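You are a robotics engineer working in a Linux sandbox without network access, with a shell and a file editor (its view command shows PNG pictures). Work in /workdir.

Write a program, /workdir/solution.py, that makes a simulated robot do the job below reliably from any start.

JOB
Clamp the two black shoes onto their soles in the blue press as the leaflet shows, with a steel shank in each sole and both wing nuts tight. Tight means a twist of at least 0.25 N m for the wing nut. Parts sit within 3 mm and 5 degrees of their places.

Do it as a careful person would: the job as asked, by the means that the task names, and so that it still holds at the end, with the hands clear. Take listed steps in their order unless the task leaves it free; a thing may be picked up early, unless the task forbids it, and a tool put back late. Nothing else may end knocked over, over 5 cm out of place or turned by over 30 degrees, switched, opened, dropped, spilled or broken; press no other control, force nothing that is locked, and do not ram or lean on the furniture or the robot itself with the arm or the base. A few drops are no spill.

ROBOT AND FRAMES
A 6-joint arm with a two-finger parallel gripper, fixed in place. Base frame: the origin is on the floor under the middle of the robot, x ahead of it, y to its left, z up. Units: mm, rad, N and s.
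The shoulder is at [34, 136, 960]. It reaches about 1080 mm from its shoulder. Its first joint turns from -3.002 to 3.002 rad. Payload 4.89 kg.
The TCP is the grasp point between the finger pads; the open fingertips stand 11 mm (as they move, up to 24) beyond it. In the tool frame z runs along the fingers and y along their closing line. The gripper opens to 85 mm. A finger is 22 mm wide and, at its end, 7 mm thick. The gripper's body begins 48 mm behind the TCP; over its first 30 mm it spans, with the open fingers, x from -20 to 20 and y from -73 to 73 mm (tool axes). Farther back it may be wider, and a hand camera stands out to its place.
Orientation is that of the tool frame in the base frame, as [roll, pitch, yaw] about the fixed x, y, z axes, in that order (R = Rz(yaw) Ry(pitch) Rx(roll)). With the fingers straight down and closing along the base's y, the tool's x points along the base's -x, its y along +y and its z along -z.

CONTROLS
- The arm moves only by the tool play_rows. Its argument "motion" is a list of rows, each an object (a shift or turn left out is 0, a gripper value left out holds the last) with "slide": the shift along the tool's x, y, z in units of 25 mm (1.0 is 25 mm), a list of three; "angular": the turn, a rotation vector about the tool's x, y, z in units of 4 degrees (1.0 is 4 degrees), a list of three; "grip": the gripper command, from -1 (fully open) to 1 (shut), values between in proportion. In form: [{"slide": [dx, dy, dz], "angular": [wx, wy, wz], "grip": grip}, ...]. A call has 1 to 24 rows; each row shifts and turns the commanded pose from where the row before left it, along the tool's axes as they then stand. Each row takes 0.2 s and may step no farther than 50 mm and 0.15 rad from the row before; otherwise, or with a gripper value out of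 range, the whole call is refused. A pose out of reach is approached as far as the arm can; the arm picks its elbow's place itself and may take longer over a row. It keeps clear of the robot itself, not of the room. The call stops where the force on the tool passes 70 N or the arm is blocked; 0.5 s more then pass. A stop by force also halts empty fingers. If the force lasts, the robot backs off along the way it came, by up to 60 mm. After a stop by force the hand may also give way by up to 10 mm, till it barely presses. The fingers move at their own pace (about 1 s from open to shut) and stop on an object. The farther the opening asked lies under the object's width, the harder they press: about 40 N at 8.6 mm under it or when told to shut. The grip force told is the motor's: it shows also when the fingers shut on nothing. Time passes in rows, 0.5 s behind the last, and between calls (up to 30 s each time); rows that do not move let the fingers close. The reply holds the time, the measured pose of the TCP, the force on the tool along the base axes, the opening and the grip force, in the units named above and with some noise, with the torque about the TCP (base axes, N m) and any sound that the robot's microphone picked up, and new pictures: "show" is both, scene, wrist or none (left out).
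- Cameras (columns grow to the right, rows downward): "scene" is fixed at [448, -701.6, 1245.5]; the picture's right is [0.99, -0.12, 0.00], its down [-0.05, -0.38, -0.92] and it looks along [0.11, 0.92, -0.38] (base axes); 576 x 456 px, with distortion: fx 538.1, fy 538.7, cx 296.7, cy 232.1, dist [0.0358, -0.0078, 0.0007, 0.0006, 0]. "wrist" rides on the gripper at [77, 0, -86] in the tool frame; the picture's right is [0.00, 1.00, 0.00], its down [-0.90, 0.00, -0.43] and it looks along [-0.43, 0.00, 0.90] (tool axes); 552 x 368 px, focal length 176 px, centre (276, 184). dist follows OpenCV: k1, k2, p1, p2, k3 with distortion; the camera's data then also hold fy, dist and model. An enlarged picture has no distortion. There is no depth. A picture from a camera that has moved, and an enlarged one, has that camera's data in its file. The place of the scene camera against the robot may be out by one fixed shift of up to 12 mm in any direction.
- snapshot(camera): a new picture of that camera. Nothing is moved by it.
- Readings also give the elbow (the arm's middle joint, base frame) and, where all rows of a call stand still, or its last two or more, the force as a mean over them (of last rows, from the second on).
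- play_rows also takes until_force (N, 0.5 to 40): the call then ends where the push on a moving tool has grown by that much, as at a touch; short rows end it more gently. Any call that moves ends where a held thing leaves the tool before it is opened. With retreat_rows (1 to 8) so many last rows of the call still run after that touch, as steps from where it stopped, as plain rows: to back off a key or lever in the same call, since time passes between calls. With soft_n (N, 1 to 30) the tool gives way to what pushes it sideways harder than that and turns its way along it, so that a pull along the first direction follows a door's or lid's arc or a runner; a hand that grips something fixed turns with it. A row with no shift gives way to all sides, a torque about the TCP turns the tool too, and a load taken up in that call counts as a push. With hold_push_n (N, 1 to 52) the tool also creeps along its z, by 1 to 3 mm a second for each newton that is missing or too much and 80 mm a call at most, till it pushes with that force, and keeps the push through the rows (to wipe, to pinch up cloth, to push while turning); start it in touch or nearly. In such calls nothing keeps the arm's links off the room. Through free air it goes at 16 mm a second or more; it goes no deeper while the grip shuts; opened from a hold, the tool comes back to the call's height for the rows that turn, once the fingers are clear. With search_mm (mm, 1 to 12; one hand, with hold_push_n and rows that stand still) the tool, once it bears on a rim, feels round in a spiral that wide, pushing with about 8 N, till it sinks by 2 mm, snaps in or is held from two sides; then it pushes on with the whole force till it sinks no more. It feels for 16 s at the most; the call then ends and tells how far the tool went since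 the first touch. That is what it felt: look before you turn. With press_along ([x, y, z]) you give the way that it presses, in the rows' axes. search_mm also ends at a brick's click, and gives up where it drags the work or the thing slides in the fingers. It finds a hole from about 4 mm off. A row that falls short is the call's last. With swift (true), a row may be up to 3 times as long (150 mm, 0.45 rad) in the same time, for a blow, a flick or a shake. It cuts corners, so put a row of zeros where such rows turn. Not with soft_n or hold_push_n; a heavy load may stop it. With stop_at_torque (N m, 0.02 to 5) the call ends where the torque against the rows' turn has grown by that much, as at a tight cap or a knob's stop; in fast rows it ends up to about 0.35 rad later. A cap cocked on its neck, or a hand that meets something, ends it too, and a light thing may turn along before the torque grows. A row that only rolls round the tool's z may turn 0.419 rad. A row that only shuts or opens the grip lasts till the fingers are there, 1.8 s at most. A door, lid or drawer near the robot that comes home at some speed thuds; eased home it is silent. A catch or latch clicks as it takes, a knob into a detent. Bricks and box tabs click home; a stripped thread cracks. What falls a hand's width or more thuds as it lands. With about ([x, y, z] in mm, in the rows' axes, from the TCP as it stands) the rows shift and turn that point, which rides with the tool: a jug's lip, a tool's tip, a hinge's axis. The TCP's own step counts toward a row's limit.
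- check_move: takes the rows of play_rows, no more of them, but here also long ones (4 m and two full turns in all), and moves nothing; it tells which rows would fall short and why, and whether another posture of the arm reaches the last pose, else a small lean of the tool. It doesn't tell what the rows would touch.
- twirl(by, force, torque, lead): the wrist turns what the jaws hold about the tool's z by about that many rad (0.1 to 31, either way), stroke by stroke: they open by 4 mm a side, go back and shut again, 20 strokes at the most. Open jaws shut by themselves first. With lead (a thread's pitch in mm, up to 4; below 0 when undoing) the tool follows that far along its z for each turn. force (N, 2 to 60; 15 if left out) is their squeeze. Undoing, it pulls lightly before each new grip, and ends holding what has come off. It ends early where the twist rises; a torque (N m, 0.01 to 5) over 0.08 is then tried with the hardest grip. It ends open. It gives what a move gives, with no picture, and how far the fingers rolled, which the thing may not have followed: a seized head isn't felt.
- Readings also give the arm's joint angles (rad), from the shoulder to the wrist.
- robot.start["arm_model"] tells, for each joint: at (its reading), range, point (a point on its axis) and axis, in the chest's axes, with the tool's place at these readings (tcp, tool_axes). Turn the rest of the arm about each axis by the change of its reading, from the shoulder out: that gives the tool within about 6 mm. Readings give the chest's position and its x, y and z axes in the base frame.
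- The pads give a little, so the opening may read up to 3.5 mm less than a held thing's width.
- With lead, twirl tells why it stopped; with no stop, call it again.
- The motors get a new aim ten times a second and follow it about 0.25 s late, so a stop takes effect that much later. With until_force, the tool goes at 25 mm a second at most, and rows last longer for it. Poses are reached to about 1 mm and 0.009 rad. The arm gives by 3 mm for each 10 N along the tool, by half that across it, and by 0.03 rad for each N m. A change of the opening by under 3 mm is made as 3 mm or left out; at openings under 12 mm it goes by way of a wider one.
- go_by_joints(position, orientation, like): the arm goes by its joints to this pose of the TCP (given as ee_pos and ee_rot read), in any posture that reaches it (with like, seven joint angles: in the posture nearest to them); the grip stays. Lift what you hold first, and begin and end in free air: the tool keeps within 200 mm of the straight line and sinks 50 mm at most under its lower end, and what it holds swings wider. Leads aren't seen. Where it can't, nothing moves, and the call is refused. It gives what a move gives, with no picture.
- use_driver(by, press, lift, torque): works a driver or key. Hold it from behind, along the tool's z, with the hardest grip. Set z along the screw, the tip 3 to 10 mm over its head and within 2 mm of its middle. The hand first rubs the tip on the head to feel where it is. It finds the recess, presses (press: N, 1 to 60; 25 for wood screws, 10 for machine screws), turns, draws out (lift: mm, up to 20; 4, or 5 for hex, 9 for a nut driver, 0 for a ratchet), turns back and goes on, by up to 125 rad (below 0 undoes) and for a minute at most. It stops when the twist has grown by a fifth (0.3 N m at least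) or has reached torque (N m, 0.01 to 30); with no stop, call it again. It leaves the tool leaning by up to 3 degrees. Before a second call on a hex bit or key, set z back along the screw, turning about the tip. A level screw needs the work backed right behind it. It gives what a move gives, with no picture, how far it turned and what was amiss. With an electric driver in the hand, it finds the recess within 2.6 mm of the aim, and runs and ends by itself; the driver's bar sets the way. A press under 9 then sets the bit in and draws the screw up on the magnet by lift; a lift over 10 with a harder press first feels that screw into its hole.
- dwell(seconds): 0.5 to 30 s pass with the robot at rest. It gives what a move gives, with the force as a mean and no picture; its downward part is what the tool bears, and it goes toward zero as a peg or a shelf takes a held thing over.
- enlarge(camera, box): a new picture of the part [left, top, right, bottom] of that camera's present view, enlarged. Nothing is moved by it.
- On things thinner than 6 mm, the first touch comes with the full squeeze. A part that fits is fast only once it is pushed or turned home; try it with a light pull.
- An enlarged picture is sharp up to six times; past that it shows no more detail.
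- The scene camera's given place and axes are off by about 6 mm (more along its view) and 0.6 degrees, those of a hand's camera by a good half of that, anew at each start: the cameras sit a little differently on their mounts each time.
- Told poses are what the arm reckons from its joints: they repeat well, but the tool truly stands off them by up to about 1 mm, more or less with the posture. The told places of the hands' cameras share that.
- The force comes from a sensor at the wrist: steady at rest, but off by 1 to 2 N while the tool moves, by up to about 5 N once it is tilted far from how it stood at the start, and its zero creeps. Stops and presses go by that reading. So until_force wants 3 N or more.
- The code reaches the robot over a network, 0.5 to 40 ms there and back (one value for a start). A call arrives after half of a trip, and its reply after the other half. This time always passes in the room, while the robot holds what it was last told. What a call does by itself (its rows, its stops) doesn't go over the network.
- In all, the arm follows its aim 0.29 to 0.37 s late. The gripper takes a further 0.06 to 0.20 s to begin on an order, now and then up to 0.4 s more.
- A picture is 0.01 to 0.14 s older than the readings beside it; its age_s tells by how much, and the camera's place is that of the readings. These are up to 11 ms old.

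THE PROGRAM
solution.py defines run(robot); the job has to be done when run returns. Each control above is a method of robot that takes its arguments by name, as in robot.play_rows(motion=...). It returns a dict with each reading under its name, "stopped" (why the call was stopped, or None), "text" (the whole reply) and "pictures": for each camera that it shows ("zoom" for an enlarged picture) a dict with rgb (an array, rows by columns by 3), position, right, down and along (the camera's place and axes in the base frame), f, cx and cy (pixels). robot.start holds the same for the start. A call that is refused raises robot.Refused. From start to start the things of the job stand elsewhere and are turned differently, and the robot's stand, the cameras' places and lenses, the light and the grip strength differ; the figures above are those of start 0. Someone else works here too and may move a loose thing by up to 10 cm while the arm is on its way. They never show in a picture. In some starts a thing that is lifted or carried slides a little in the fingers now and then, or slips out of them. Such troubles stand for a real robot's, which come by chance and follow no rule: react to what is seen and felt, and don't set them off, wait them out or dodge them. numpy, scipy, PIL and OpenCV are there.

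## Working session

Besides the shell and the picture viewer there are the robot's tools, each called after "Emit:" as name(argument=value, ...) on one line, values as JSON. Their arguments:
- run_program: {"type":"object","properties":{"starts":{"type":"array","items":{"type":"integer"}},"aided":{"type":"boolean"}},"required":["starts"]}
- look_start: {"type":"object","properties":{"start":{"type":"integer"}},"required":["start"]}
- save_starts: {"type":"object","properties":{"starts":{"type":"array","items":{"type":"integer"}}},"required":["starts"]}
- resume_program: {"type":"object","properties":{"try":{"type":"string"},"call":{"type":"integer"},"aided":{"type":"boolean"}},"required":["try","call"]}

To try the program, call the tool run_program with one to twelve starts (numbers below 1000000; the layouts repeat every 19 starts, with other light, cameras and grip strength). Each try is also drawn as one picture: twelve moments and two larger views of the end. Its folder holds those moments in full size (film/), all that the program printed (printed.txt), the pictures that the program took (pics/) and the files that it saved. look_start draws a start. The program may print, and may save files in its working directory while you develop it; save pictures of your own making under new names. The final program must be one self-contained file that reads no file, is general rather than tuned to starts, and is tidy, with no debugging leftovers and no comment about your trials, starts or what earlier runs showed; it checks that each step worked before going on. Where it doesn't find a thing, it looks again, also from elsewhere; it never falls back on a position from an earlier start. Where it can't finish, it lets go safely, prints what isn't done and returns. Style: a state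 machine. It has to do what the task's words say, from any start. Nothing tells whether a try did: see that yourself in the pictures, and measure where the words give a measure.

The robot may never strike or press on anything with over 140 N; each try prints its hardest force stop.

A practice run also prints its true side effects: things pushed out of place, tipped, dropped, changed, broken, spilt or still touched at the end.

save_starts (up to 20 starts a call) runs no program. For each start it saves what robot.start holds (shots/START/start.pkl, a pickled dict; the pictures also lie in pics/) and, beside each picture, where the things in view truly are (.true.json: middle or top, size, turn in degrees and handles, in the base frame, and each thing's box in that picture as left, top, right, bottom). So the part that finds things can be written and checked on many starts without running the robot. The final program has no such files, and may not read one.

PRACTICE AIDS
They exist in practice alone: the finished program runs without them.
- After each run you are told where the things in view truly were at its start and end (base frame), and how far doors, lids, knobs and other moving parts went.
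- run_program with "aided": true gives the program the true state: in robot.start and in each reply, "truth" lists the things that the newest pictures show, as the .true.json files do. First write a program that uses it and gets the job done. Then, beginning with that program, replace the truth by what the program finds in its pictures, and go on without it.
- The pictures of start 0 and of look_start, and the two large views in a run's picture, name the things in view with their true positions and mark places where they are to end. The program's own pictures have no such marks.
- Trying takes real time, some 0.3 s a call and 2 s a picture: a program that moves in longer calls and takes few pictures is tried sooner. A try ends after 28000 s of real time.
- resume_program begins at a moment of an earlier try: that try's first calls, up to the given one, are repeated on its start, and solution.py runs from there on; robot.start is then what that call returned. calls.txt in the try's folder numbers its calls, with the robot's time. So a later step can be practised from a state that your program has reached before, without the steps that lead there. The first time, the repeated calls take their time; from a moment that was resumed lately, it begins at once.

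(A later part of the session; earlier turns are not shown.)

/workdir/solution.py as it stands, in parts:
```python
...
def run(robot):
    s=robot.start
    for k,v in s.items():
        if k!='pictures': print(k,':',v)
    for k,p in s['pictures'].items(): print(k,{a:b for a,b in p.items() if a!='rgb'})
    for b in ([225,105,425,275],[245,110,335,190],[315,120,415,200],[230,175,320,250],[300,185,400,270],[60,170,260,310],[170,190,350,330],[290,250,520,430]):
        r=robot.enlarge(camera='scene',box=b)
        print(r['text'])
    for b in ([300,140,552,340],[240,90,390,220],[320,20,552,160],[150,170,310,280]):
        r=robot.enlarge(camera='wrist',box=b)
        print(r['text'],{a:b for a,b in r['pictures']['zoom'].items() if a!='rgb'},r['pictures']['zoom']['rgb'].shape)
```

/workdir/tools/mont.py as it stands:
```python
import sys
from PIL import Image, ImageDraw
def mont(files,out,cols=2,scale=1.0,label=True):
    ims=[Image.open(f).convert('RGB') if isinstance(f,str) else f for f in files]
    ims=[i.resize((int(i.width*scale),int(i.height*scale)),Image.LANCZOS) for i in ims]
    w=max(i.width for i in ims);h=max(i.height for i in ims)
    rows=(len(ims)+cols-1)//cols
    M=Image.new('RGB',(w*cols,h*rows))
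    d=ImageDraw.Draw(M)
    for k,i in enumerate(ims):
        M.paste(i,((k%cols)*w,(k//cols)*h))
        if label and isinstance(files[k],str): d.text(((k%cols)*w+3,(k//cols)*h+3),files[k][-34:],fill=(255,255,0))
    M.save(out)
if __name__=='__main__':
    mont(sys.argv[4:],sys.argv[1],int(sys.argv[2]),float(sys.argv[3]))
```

View /workdir/v/a.png

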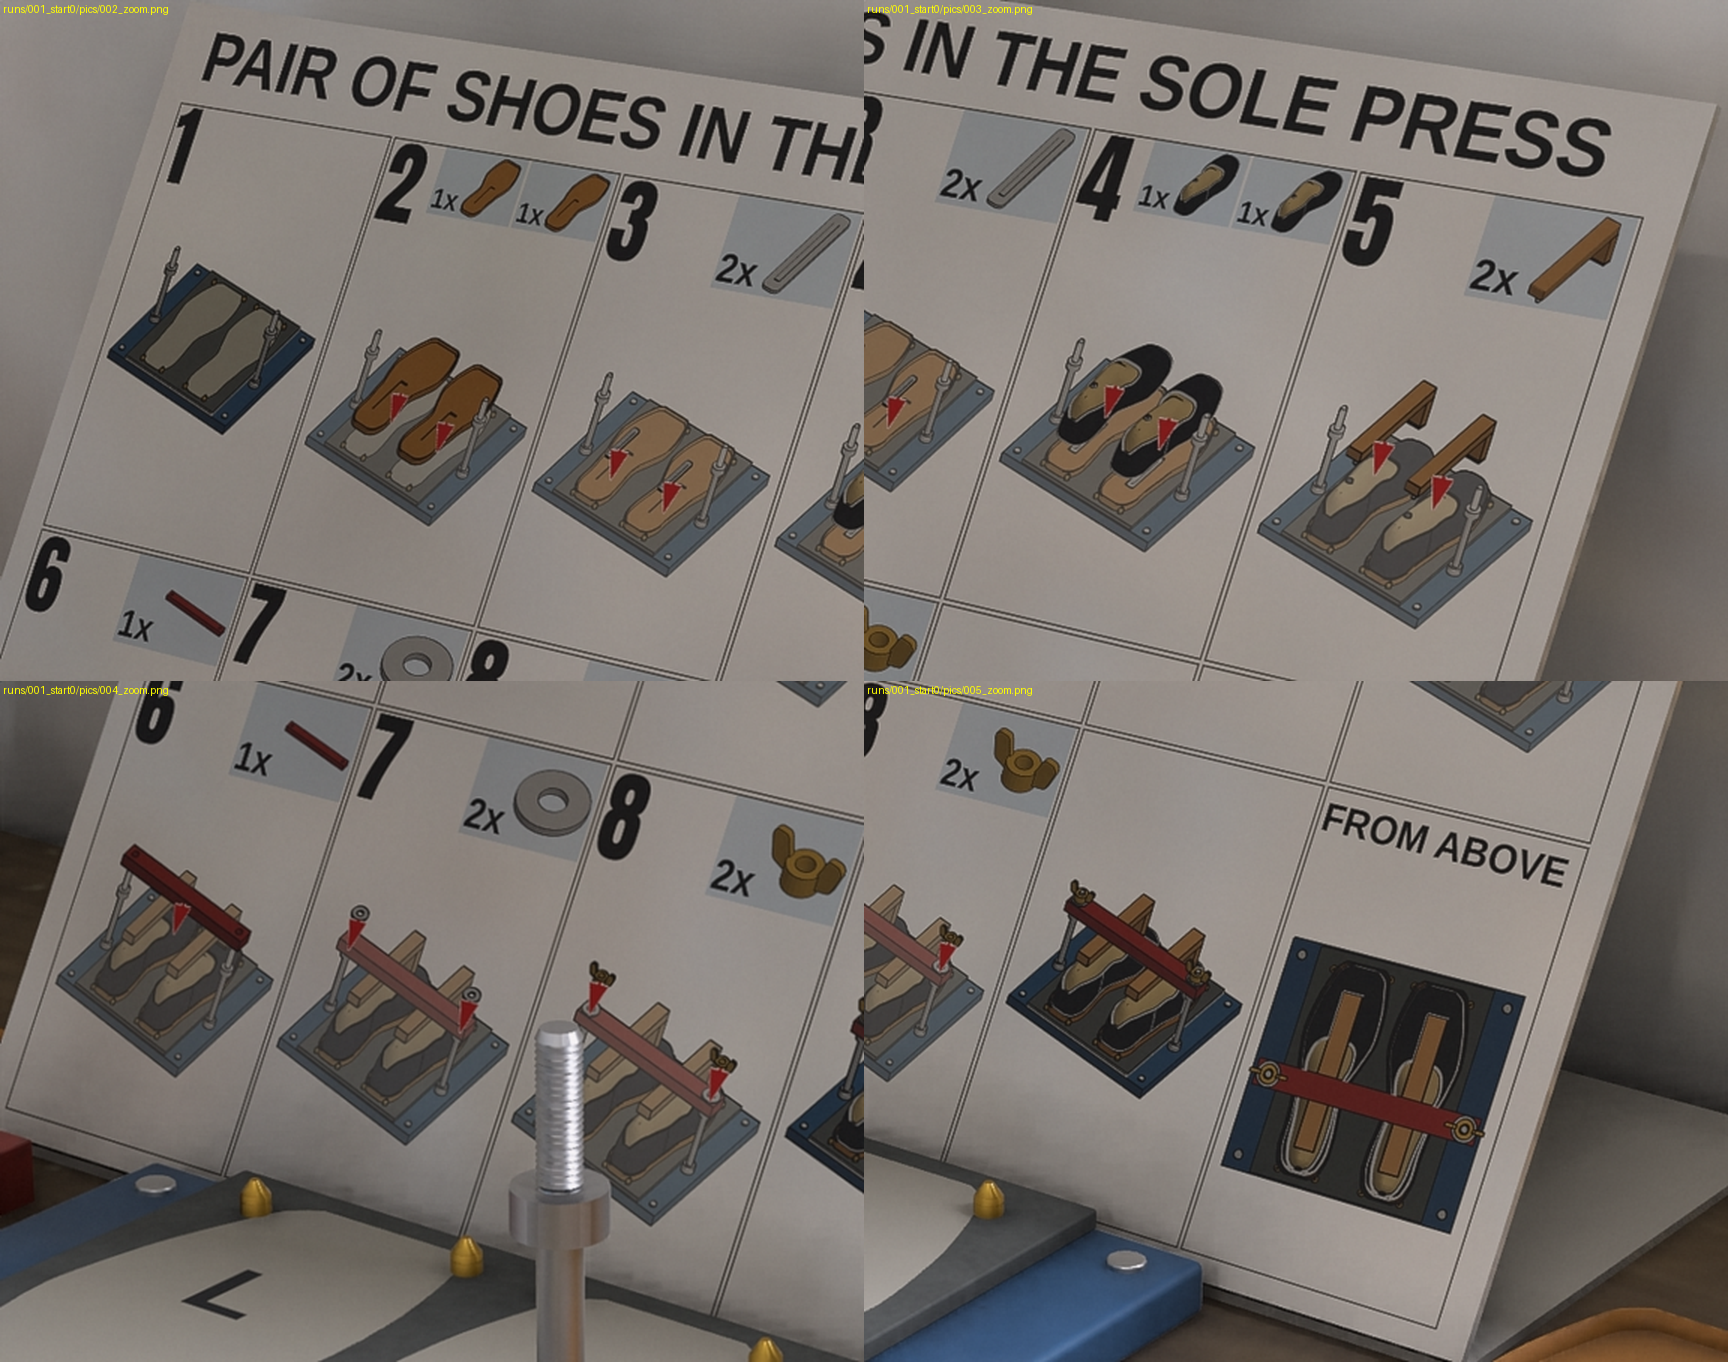

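View /workdir/v/b.png

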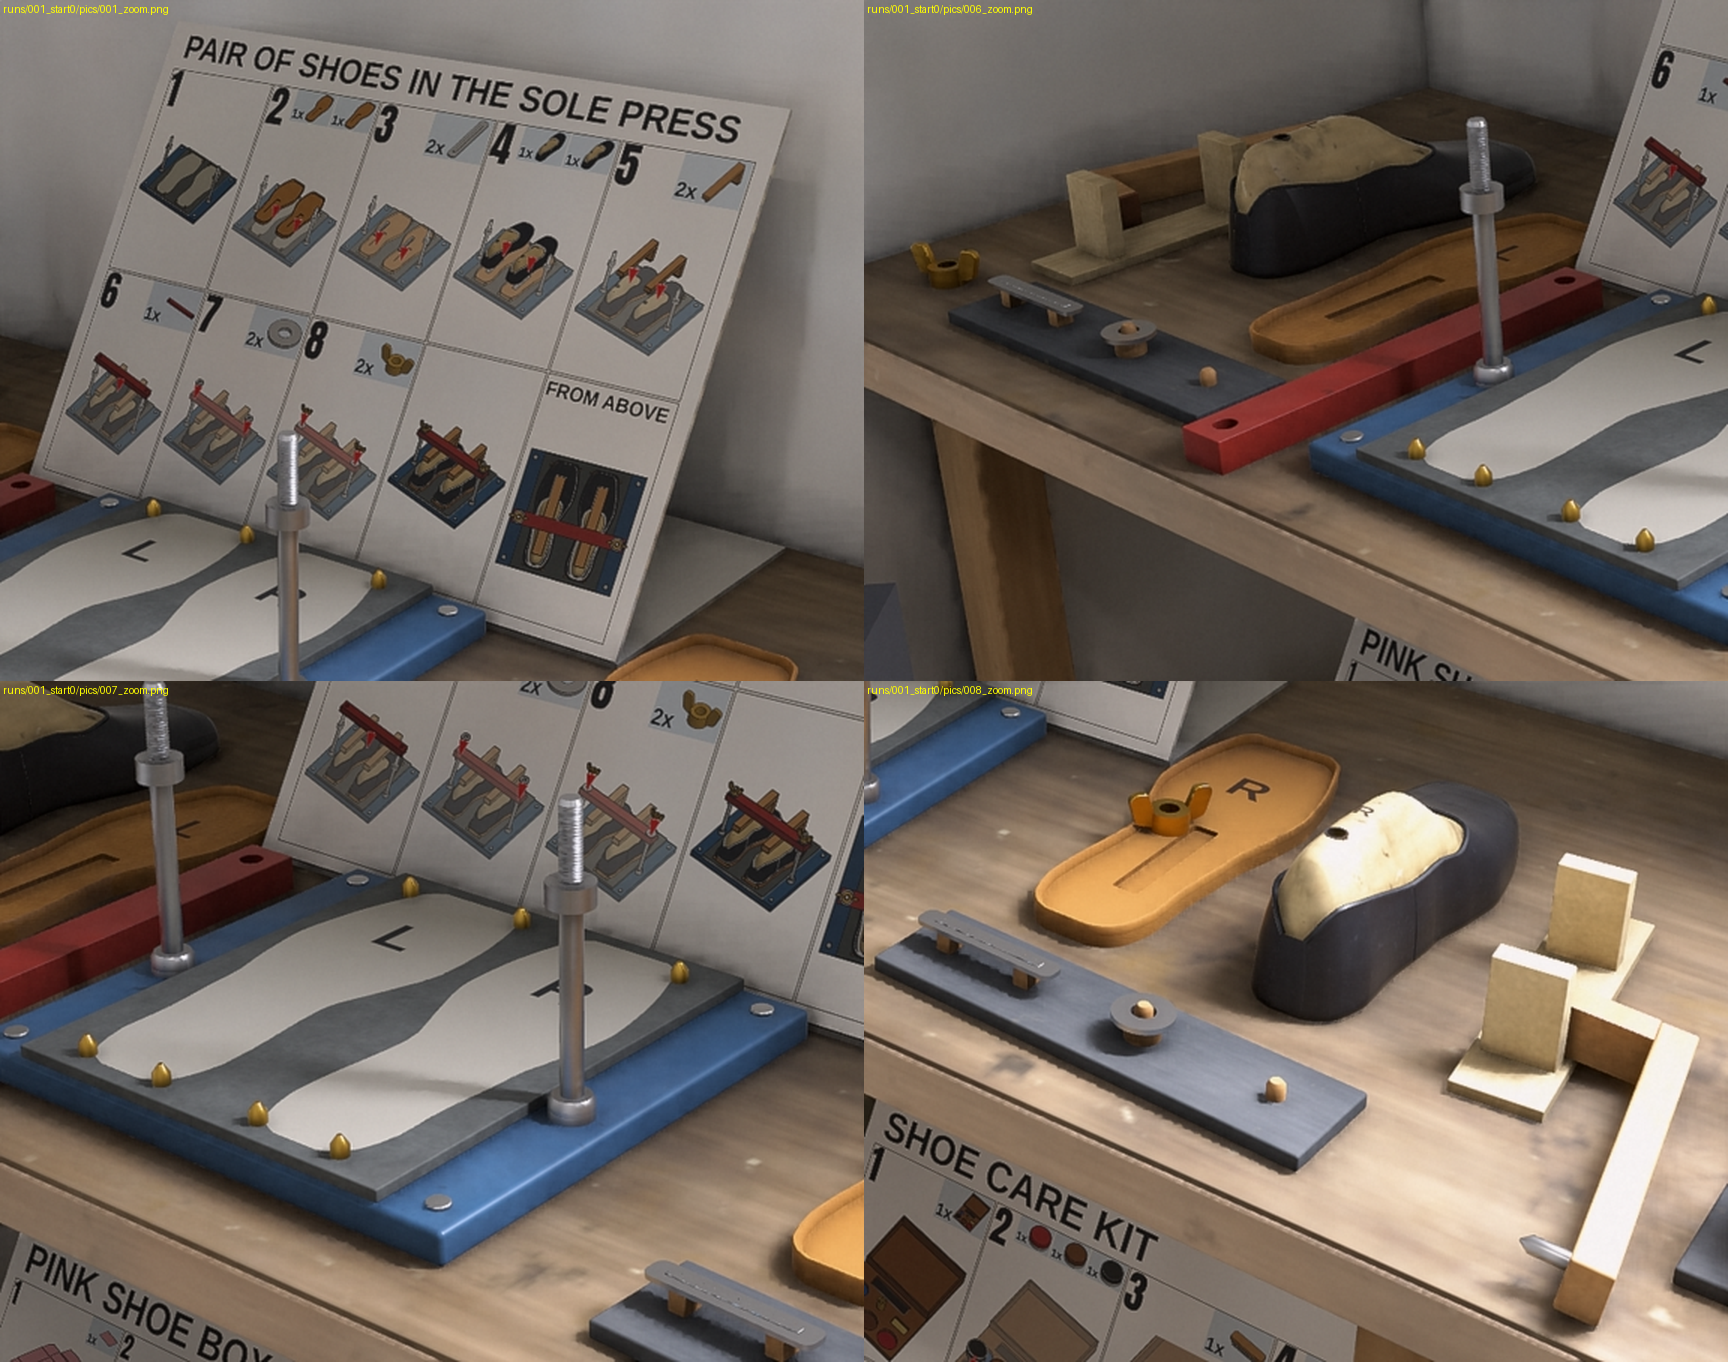

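View /workdir/v/c.png

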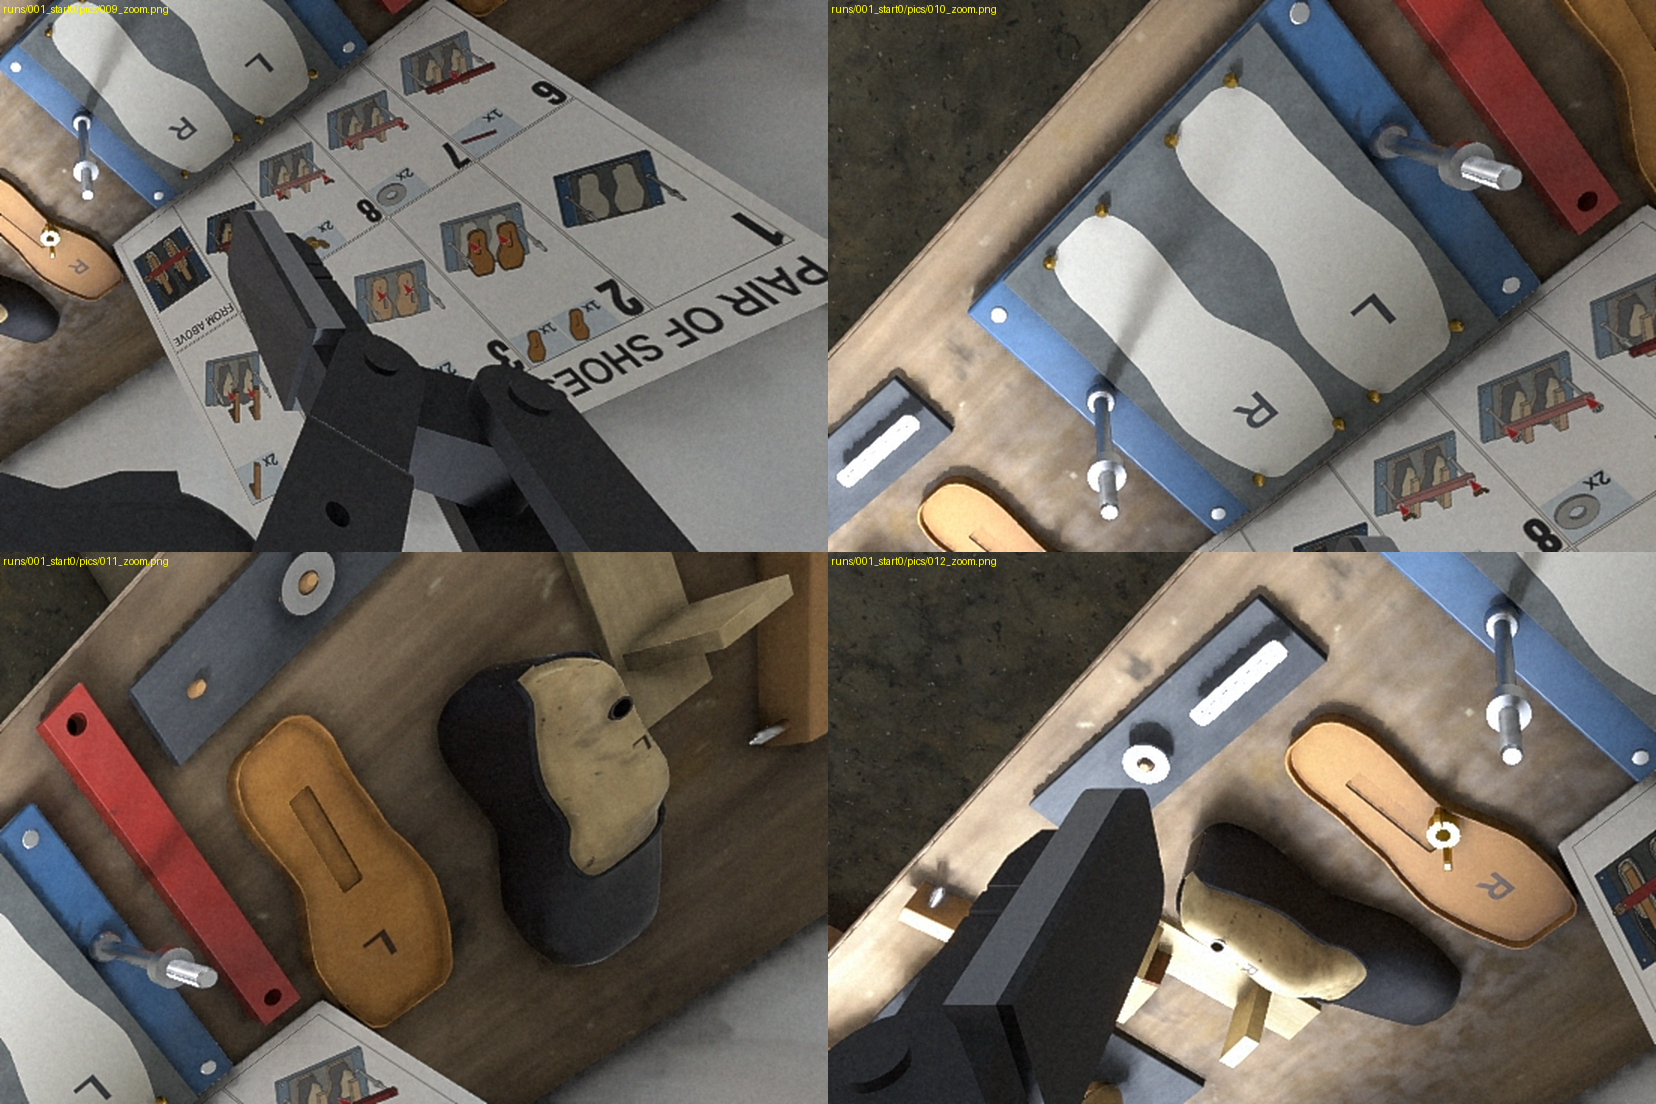

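```bash
cd /workdir; cat > tools/lay.py <<'E'
import json,pickle,sys,numpy as np
for s in range(19):
    d=pickle.load(open(f'shots/{s}/start.pkl','rb'))
    T={}
    for c in ('scene','wrist'):
        for t in json.load(open(f'shots/{s}/pics/000_{c}.true.json'))['things']:
            T[(t['name'],tuple(t['centre']))]=t
    p=d['pictures']['scene'];w=d['pictures']['wrist']
    print('START',s,d['ee_pos'],d['ee_rot'],'cam',p['position'],p['along'],p['f'],p['rgb'].shape,w['f'],w['rgb'].shape)
    print('  '+'; '.join(f"{k[0].replace('gum cup ','').replace(' without sole','').replace('black ','').replace('press ','').replace('steel ','')} {[int(x) for x in k[1]]} y{int(t['yaw'])}"+(f" t{t['tilt']}" if t['tilt'] else '') for k,t in sorted(T.items())))
print(set((t['name'],tuple(t['size'])) for t in T.values()))
E
python3 tools/lay.py; python3 tools/mont.py v/a.png 3 1.1 shots/{1,2,3,4,5,6,7,8,9}/pics/000_scene.png;  python3 tools/mont.py v/b.png 3 1.1 shots/1{0,1,2,3,4,5,6,7,8}/pics/000_scene.png
```

```text
START 0 [409.2, 203.5, 1125.6] [-3.141, 0.002, 3.141] cam [ 448.  -701.6 1245.5] [ 0.1139  0.9171 -0.3821] 538.1 (456, 576, 3) 175.9 (368, 552, 3)
  left shoe [306, 667, 777] y48; left sole [341, 546, 746] y45; beam [335, 430, 749] y46; saddle [204, 731, 752] y-147 t90; saddle [786, -93, 756] y53 t98; washer [190, 465, 759] y-45; washer [641, 5, 759] y-48; right shoe [786, 102, 777] y45; right sole [709, 179, 746] y44; shank [130, 524, 759] y-45; shank [585, 68, 759] y-48; wing nut [66, 598, 751] y-28; wing nut [699, 187, 757] y10
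START 1 [531.5, 116.6, 1109.6] [-3.142, 0.0, 3.141] cam [ 397.2  -23.5 1960.6] [ 0.0867  0.2586 -0.9621] 473.6 (456, 576, 3) 175.9 (368, 552, 3)
  left shoe [332, 682, 777] y47; left sole [412, 617, 746] y45; beam [420, 509, 749] y45; saddle [181, 693, 752] y-142 t90; saddle [981, 79, 753] y-143 t83; washer [261, 536, 759] y-45; washer [700, 67, 759] y-44; right shoe [864, 189, 777] y49; right sole [776, 253, 746] y45; right hardware board [687, 79, 752] y-44; shank [201, 595, 759] y-45; shank [639, 125, 759] y-44; wing nut [325, 522, 758] y-89 t13; wing nut [665, 205, 751] y-105
START 2 [203.3, 428.4, 1067.5] [3.141, 0.0, -3.141] cam [ 454.4 -349.9 1704.4] [-0.084   0.5662 -0.82  ] 462.2 (456, 576, 3) 175.9 (368, 552, 3)
  leaflet [567, 550, 873] y-45; left shoe [200, 694, 777] y48; left sole [270, 617, 746] y45; left hardware board [103, 535, 752] y-47; left saddle rest [113, 729, 766] y45; beam [278, 509, 749] y45; saddle [76, 722, 752] y-130 t90; saddle [709, -23, 752] y38 t90; washer [116, 522, 759] y-47; washer [543, 91, 759] y-46; right shoe [702, 175, 777] y46; right sole [634, 253, 746] y45; shank [58, 584, 759] y-47; shank [484, 152, 759] y-46; wing nut [251, 599, 757] y165 t13; wing nut [633, 6, 751] y-125
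START 3 [293.8, 436.5, 1149.8] [3.141, 0.0, -3.142] cam [ 669.9 -675.  1961. ] [-0.1796  0.6109 -0.7711] 613.2 (456, 576, 3) 175.9 (368, 552, 3)
  leaflet [567, 479, 873] y-45; left shoe [207, 642, 777] y44; left sole [278, 560, 746] y45; left hardware board [106, 478, 752] y-45; beam [278, 439, 749] y45; saddle [54, 684, 752] y-150 t90; saddle [788, 14, 759] y-30 t90; washer [119, 465, 759] y-45; washer [559, 15, 759] y-47; right shoe [709, 107, 777] y45; right sole [634, 182, 746] y45; shank [60, 524, 759] y-45; shank [502, 76, 759] y-47; wing nut [275, 549, 757] y-170; wing nut [715, -96, 751] y92
START 4 [371.3, 485.9, 1078.2] [-3.142, 0.001, 3.14] cam [ 500.  -341.6 1812. ] [-0.009   0.4779 -0.8784] 558.5 (456, 576, 3) 175.9 (368, 552, 3)
  leaflet [567, 479, 873] y-45; left shoe [192, 618, 777] y43; left sole [270, 546, 746] y45; left hardware board [106, 478, 752] y-45; left saddle rest [113, 658, 766] y45; beam [278, 439, 749] y45; saddle [36, 701, 752] y41 t90; saddle [822, 61, 752] y53 t90; washer [119, 465, 759] y-45; washer [593, -15, 759] y-45; right shoe [712, 112, 777] y41; right sole [634, 182, 746] y45; shank [60, 524, 759] y-45; shank [534, 45, 759] y-45; wing nut [57, 453, 751] y159; wing nut [453, 86, 751] y-11
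START 5 [47.5, 432.6, 1066.1] [3.142, 0.0, 3.141] cam [ 488.6 -258.9 1694.7] [-0.0138  0.6334 -0.7737] 504.2 (456, 576, 3) 175.9 (368, 552, 3)
  left shoe [266, 833, 777] y45; left sole [341, 758, 746] y45; left hardware board [177, 690, 752] y-45; beam [345, 642, 749] y46; saddle [231, 950, 758] y5 t87; saddle [855, 223, 752] y34 t90; washer [190, 677, 759] y-45; washer [654, 184, 759] y-44; right shoe [796, 331, 777] y46; right sole [705, 394, 746] y45; shank [130, 736, 759] y-45; shank [594, 243, 759] y-44; wing nut [97, 885, 751] y-152; wing nut [651, 454, 751] y98
START 6 [385.3, 368.2, 1132.4] [3.141, -0.002, 3.141] cam [ 626.9 -640.9 1934.6] [-0.118   0.6389 -0.7602] 613.2 (456, 576, 3) 175.9 (368, 552, 3)
  leaflet [497, 550, 873] y-45; left shoe [129, 691, 777] y48; left sole [199, 617, 746] y45; beam [203, 505, 749] y46; saddle [10, 761, 757] y-137 t99; saddle [738, 121, 752] y77 t90; washer [48, 536, 759] y-45; washer [483, 74, 759] y-45; right shoe [644, 188, 777] y44; right sole [563, 253, 746] y45; shank [-11, 595, 759] y-45; shank [424, 134, 759] y-45; wing nut [59, 454, 751] y129; wing nut [605, -23, 751] y-20
START 7 [343.9, 296.6, 1100.2] [-3.142, 0.0, 3.141] cam [ 114.8  -15.9 2247. ] [ 0.2302  0.2844 -0.9307] 613.2 (456, 576, 3) 175.9 (368, 552, 3)
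  left shoe [337, 762, 777] y45; left sole [412, 687, 746] y45; beam [420, 580, 749] y45; saddle [294, 863, 757] y-141 t99; saddle [967, 216, 752] y44 t90; washer [231, 640, 759] y-44; washer [750, 110, 759] y-48; right shoe [868, 256, 777] y45; right sole [785, 326, 746] y45; shank [170, 699, 759] y-44; shank [693, 172, 759] y-48; wing nut [208, 874, 751] y107; wing nut [733, 382, 751] y132
START 8 [377.3, 302.4, 1135.7] [3.141, 0.0, -3.142] cam [ 194.6  -57.2 2282. ] [ 0.1874  0.236  -0.9535] 613.2 (456, 576, 3) 175.9 (368, 552, 3)
  left shoe [292, 653, 777] y45; left sole [374, 593, 746] y45; beam [378, 475, 749] y46; saddle [311, 827, 752] y24 t90; saddle [969, 82, 752] y-134 t90; washer [212, 497, 759] y-48; washer [685, 41, 759] y-45; right shoe [822, 143, 777] y44; right sole [740, 217, 746] y45; shank [156, 560, 759] y-48; shank [625, 100, 759] y-45; wing nut [361, 568, 757] y3; wing nut [601, 205, 751] y-17
START 9 [397.4, 239.9, 1083.6] [3.141, 0.0, -3.142] cam [ 179.1   80.7 1950.2] [ 0.2417 -0.0094 -0.9703] 506.7 (456, 576, 3) 175.9 (368, 552, 3)
  left shoe [627, 451, 777] y0; left sole [643, 349, 746] y2; left hardware board [457, 429, 752] y-92; beam [555, 265, 749] y0; saddle [568, -417, 759] y-111 t90; saddle [678, 564, 757] y-16 t90; washer [451, -258, 759] y-92; washer [456, 411, 759] y-92; right shoe [627, -276, 777] y0; right sole [627, -170, 746] y0; shank [454, -174, 759] y-92; shank [459, 495, 759] y-92; wing nut [421, 55, 751] y-90; wing nut [700, -166, 757] y70
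START 10 [520.5, 207.3, 1119.0] [3.141, 0.0, 3.142] cam [ 536.1 -504.5 1507.9] [-0.0294  0.8115 -0.5837] 474.1 (456, 576, 3) 175.9 (368, 552, 3)
  left shoe [264, 764, 777] y48; left sole [341, 687, 746] y45; beam [349, 580, 749] y45; saddle [160, 846, 752] y-143 t90; saddle [873, 182, 756] y-31 t83; washer [190, 606, 759] y-45; washer [640, 130, 759] y-47; right shoe [793, 262, 777] y45; right sole [705, 323, 746] y45; right hardware board [628, 143, 752] y-47; shank [130, 666, 759] y-45; shank [583, 192, 759] y-47; wing nut [309, 664, 757] y-18 t12; wing nut [538, 267, 751] y-43
START 11 [543.2, 138.0, 1095.6] [-3.141, 0.0, 3.142] cam [ -44.   219.9 2236.1] [ 0.2887  0.0953 -0.9527] 613.2 (456, 576, 3) 175.9 (368, 552, 3)
  left shoe [266, 691, 777] y45; left sole [341, 617, 746] y45; beam [342, 500, 749] y46; saddle [163, 751, 777] y65; saddle [806, 37, 759] y139 t90; washer [190, 536, 759] y-45; washer [627, 75, 759] y-49; right shoe [779, 179, 777] y44; right sole [705, 253, 746] y45; right hardware board [615, 89, 752] y-49; right saddle rest [817, 95, 766] y45; shank [130, 595, 759] y-45; shank [572, 139, 759] y-49; wing nut [206, 483, 759] y80; wing nut [501, 200, 751] y-5
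START 12 [500.8, 168.8, 1114.4] [3.142, 0.0, 3.142] cam [ 673.5 -480.4 1471.8] [-0.1153  0.7791 -0.6162] 482.5 (456, 576, 3) 175.9 (368, 552, 3)
  left shoe [337, 700, 777] y48; left sole [412, 617, 746] y45; beam [420, 509, 749] y45; saddle [268, 751, 777] y47; saddle [912, 69, 777] y51; washer [256, 527, 759] y-51; washer [691, 87, 759] y-45; right shoe [889, 213, 777] y43; right sole [776, 253, 746] y45; right hardware board [679, 100, 752] y-45; shank [202, 592, 759] y-51; shank [632, 147, 759] y-45; wing nut [393, 624, 757] y-166; wing nut [818, 299, 757] y-154
START 13 [111.3, 558.4, 1121.0] [3.14, 0.001, -3.142] cam [ 394.2   71.  1900.5] [ 0.1091  0.2186 -0.9697] 525.1 (456, 576, 3) 175.9 (368, 552, 3)
  left shoe [352, 777, 777] y41; left sole [376, 652, 746] y45; left hardware board [193, 574, 752] y-43; left saddle rest [219, 764, 766] y45; beam [384, 545, 749] y45; saddle [188, 792, 756] y-134 t97; saddle [876, 115, 777] y57; washer [206, 562, 759] y-43; washer [657, 116, 759] y-48; right shoe [868, 261, 777] y44; right sole [748, 288, 746] y44; shank [145, 620, 759] y-43; shank [601, 178, 759] y-48; wing nut [354, 651, 757] y18; wing nut [622, 257, 751] y-21
START 14 [327.2, 344.5, 1134.1] [3.141, 0.0, -3.142] cam [ 487.3 -725.  1794.7] [-0.049   0.7677 -0.639 ] 613.2 (456, 576, 3) 175.9 (368, 552, 3)
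  left shoe [223, 797, 777] y44; left sole [266, 694, 746] y46; beam [278, 580, 749] y45; saddle [40, 792, 777] y44; saddle [836, 186, 756] y-125 t86; washer [103, 614, 759] y-38; washer [567, 130, 759] y-47; right shoe [719, 257, 777] y46; right sole [634, 323, 746] y45; shank [37, 665, 759] y-38; shank [509, 191, 759] y-47; wing nut [276, 714, 757] y123; wing nut [504, 300, 751] y134
START 15 [277.2, 377.1, 1134.8] [3.141, 0.0, -3.14] cam [ 543.  -534.8 1451. ] [-0.0109  0.8522 -0.5231] 440.1 (456, 576, 3) 175.9 (368, 552, 3)
  left shoe [322, 744, 777] y44; left sole [363, 642, 746] y45; beam [384, 545, 749] y45; saddle [294, 834, 777] y45; saddle [978, 197, 756] y-139 t10; washer [200, 573, 759] y-42; washer [644, 150, 759] y-47; right shoe [815, 213, 777] y45; right sole [744, 288, 746] y45; shank [138, 630, 759] y-42; shank [587, 211, 759] y-47; wing nut [172, 726, 751] y-157; wing nut [736, 301, 758] y129 t3
START 16 [433.8, 205.3, 1051.6] [-3.141, 0.0, 3.142] cam [ 127.  -142.5 2275.6] [ 0.1748  0.2711 -0.9465] 613.2 (456, 576, 3) 175.9 (368, 552, 3)
  leaflet [603, 514, 873] y-45; left shoe [244, 678, 777] y44; left sole [306, 581, 746] y45; beam [314, 474, 749] y45; saddle [147, 751, 777] y53; saddle [909, 128, 752] y31 t90; washer [155, 500, 759] y-45; washer [583, 51, 759] y-45; right shoe [750, 139, 777] y44; right sole [670, 217, 746] y45; right hardware board [570, 64, 752] y-45; shank [95, 560, 759] y-45; shank [523, 110, 759] y-45; wing nut [73, 512, 751] y-57; wing nut [652, 137, 751] y-135
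START 17 [116.0, 492.3, 1110.8] [3.141, 0.0, -3.141] cam [   3.3  251.2 1893.3] [ 0.2385  0.0998 -0.966 ] 498.9 (456, 576, 3) 175.9 (368, 552, 3)
  left shoe [190, 768, 777] y45; left sole [225, 661, 746] y46; left hardware board [50, 585, 752] y-49; beam [243, 545, 749] y45; saddle [93, 824, 777] y32; saddle [719, 94, 777] y40; washer [62, 572, 759] y-49; washer [511, 121, 759] y-44; right shoe [673, 209, 777] y44; right sole [599, 288, 746] y45; shank [7, 635, 759] y-49; shank [451, 179, 759] y-44; wing nut [-60, 719, 751] y75; wing nut [630, 299, 757] y-148
START 18 [537.4, 161.3, 1105.1] [-3.14, 0.001, -3.14] cam [ 838.5 -899.  1636.5] [-0.189   0.8202 -0.54  ] 613.2 (456, 576, 3) 175.9 (368, 552, 3)
  left shoe [301, 656, 777] y45; left sole [376, 584, 746] y45; beam [378, 463, 749] y45; saddle [248, 767, 752] y-176 t90; saddle [982, 99, 753] y-134 t82; washer [207, 505, 759] y-43; washer [677, 20, 759] y-44; right shoe [815, 142, 777] y45; right sole [740, 217, 746] y45; right hardware board [664, 33, 752] y-44; shank [146, 563, 759] y-43; shank [616, 78, 759] y-44; wing nut [74, 660, 751] y10; wing nut [479, 155, 751] y86
{('press saddle', (168.0, 24.0, 62.0)), ('right hardware board', (220.0, 56.0, 24.0)), ('left gum cup sole', (227.0, 86.0, 12.0)), ('press washer', (26.0, 26.0, 2.0)), ('press beam', (262.0, 28.0, 18.0)), ('left black shoe without sole', (219.0, 78.0, 75.0)), ('wing nut', (45.0, 20.0, 22.0)), ('right gum cup sole', (227.0, 86.0, 12.0)), ('right black shoe without sole', (219.0, 78.0, 75.0)), ('steel shank', (76.0, 12.0, 3.0))}
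```

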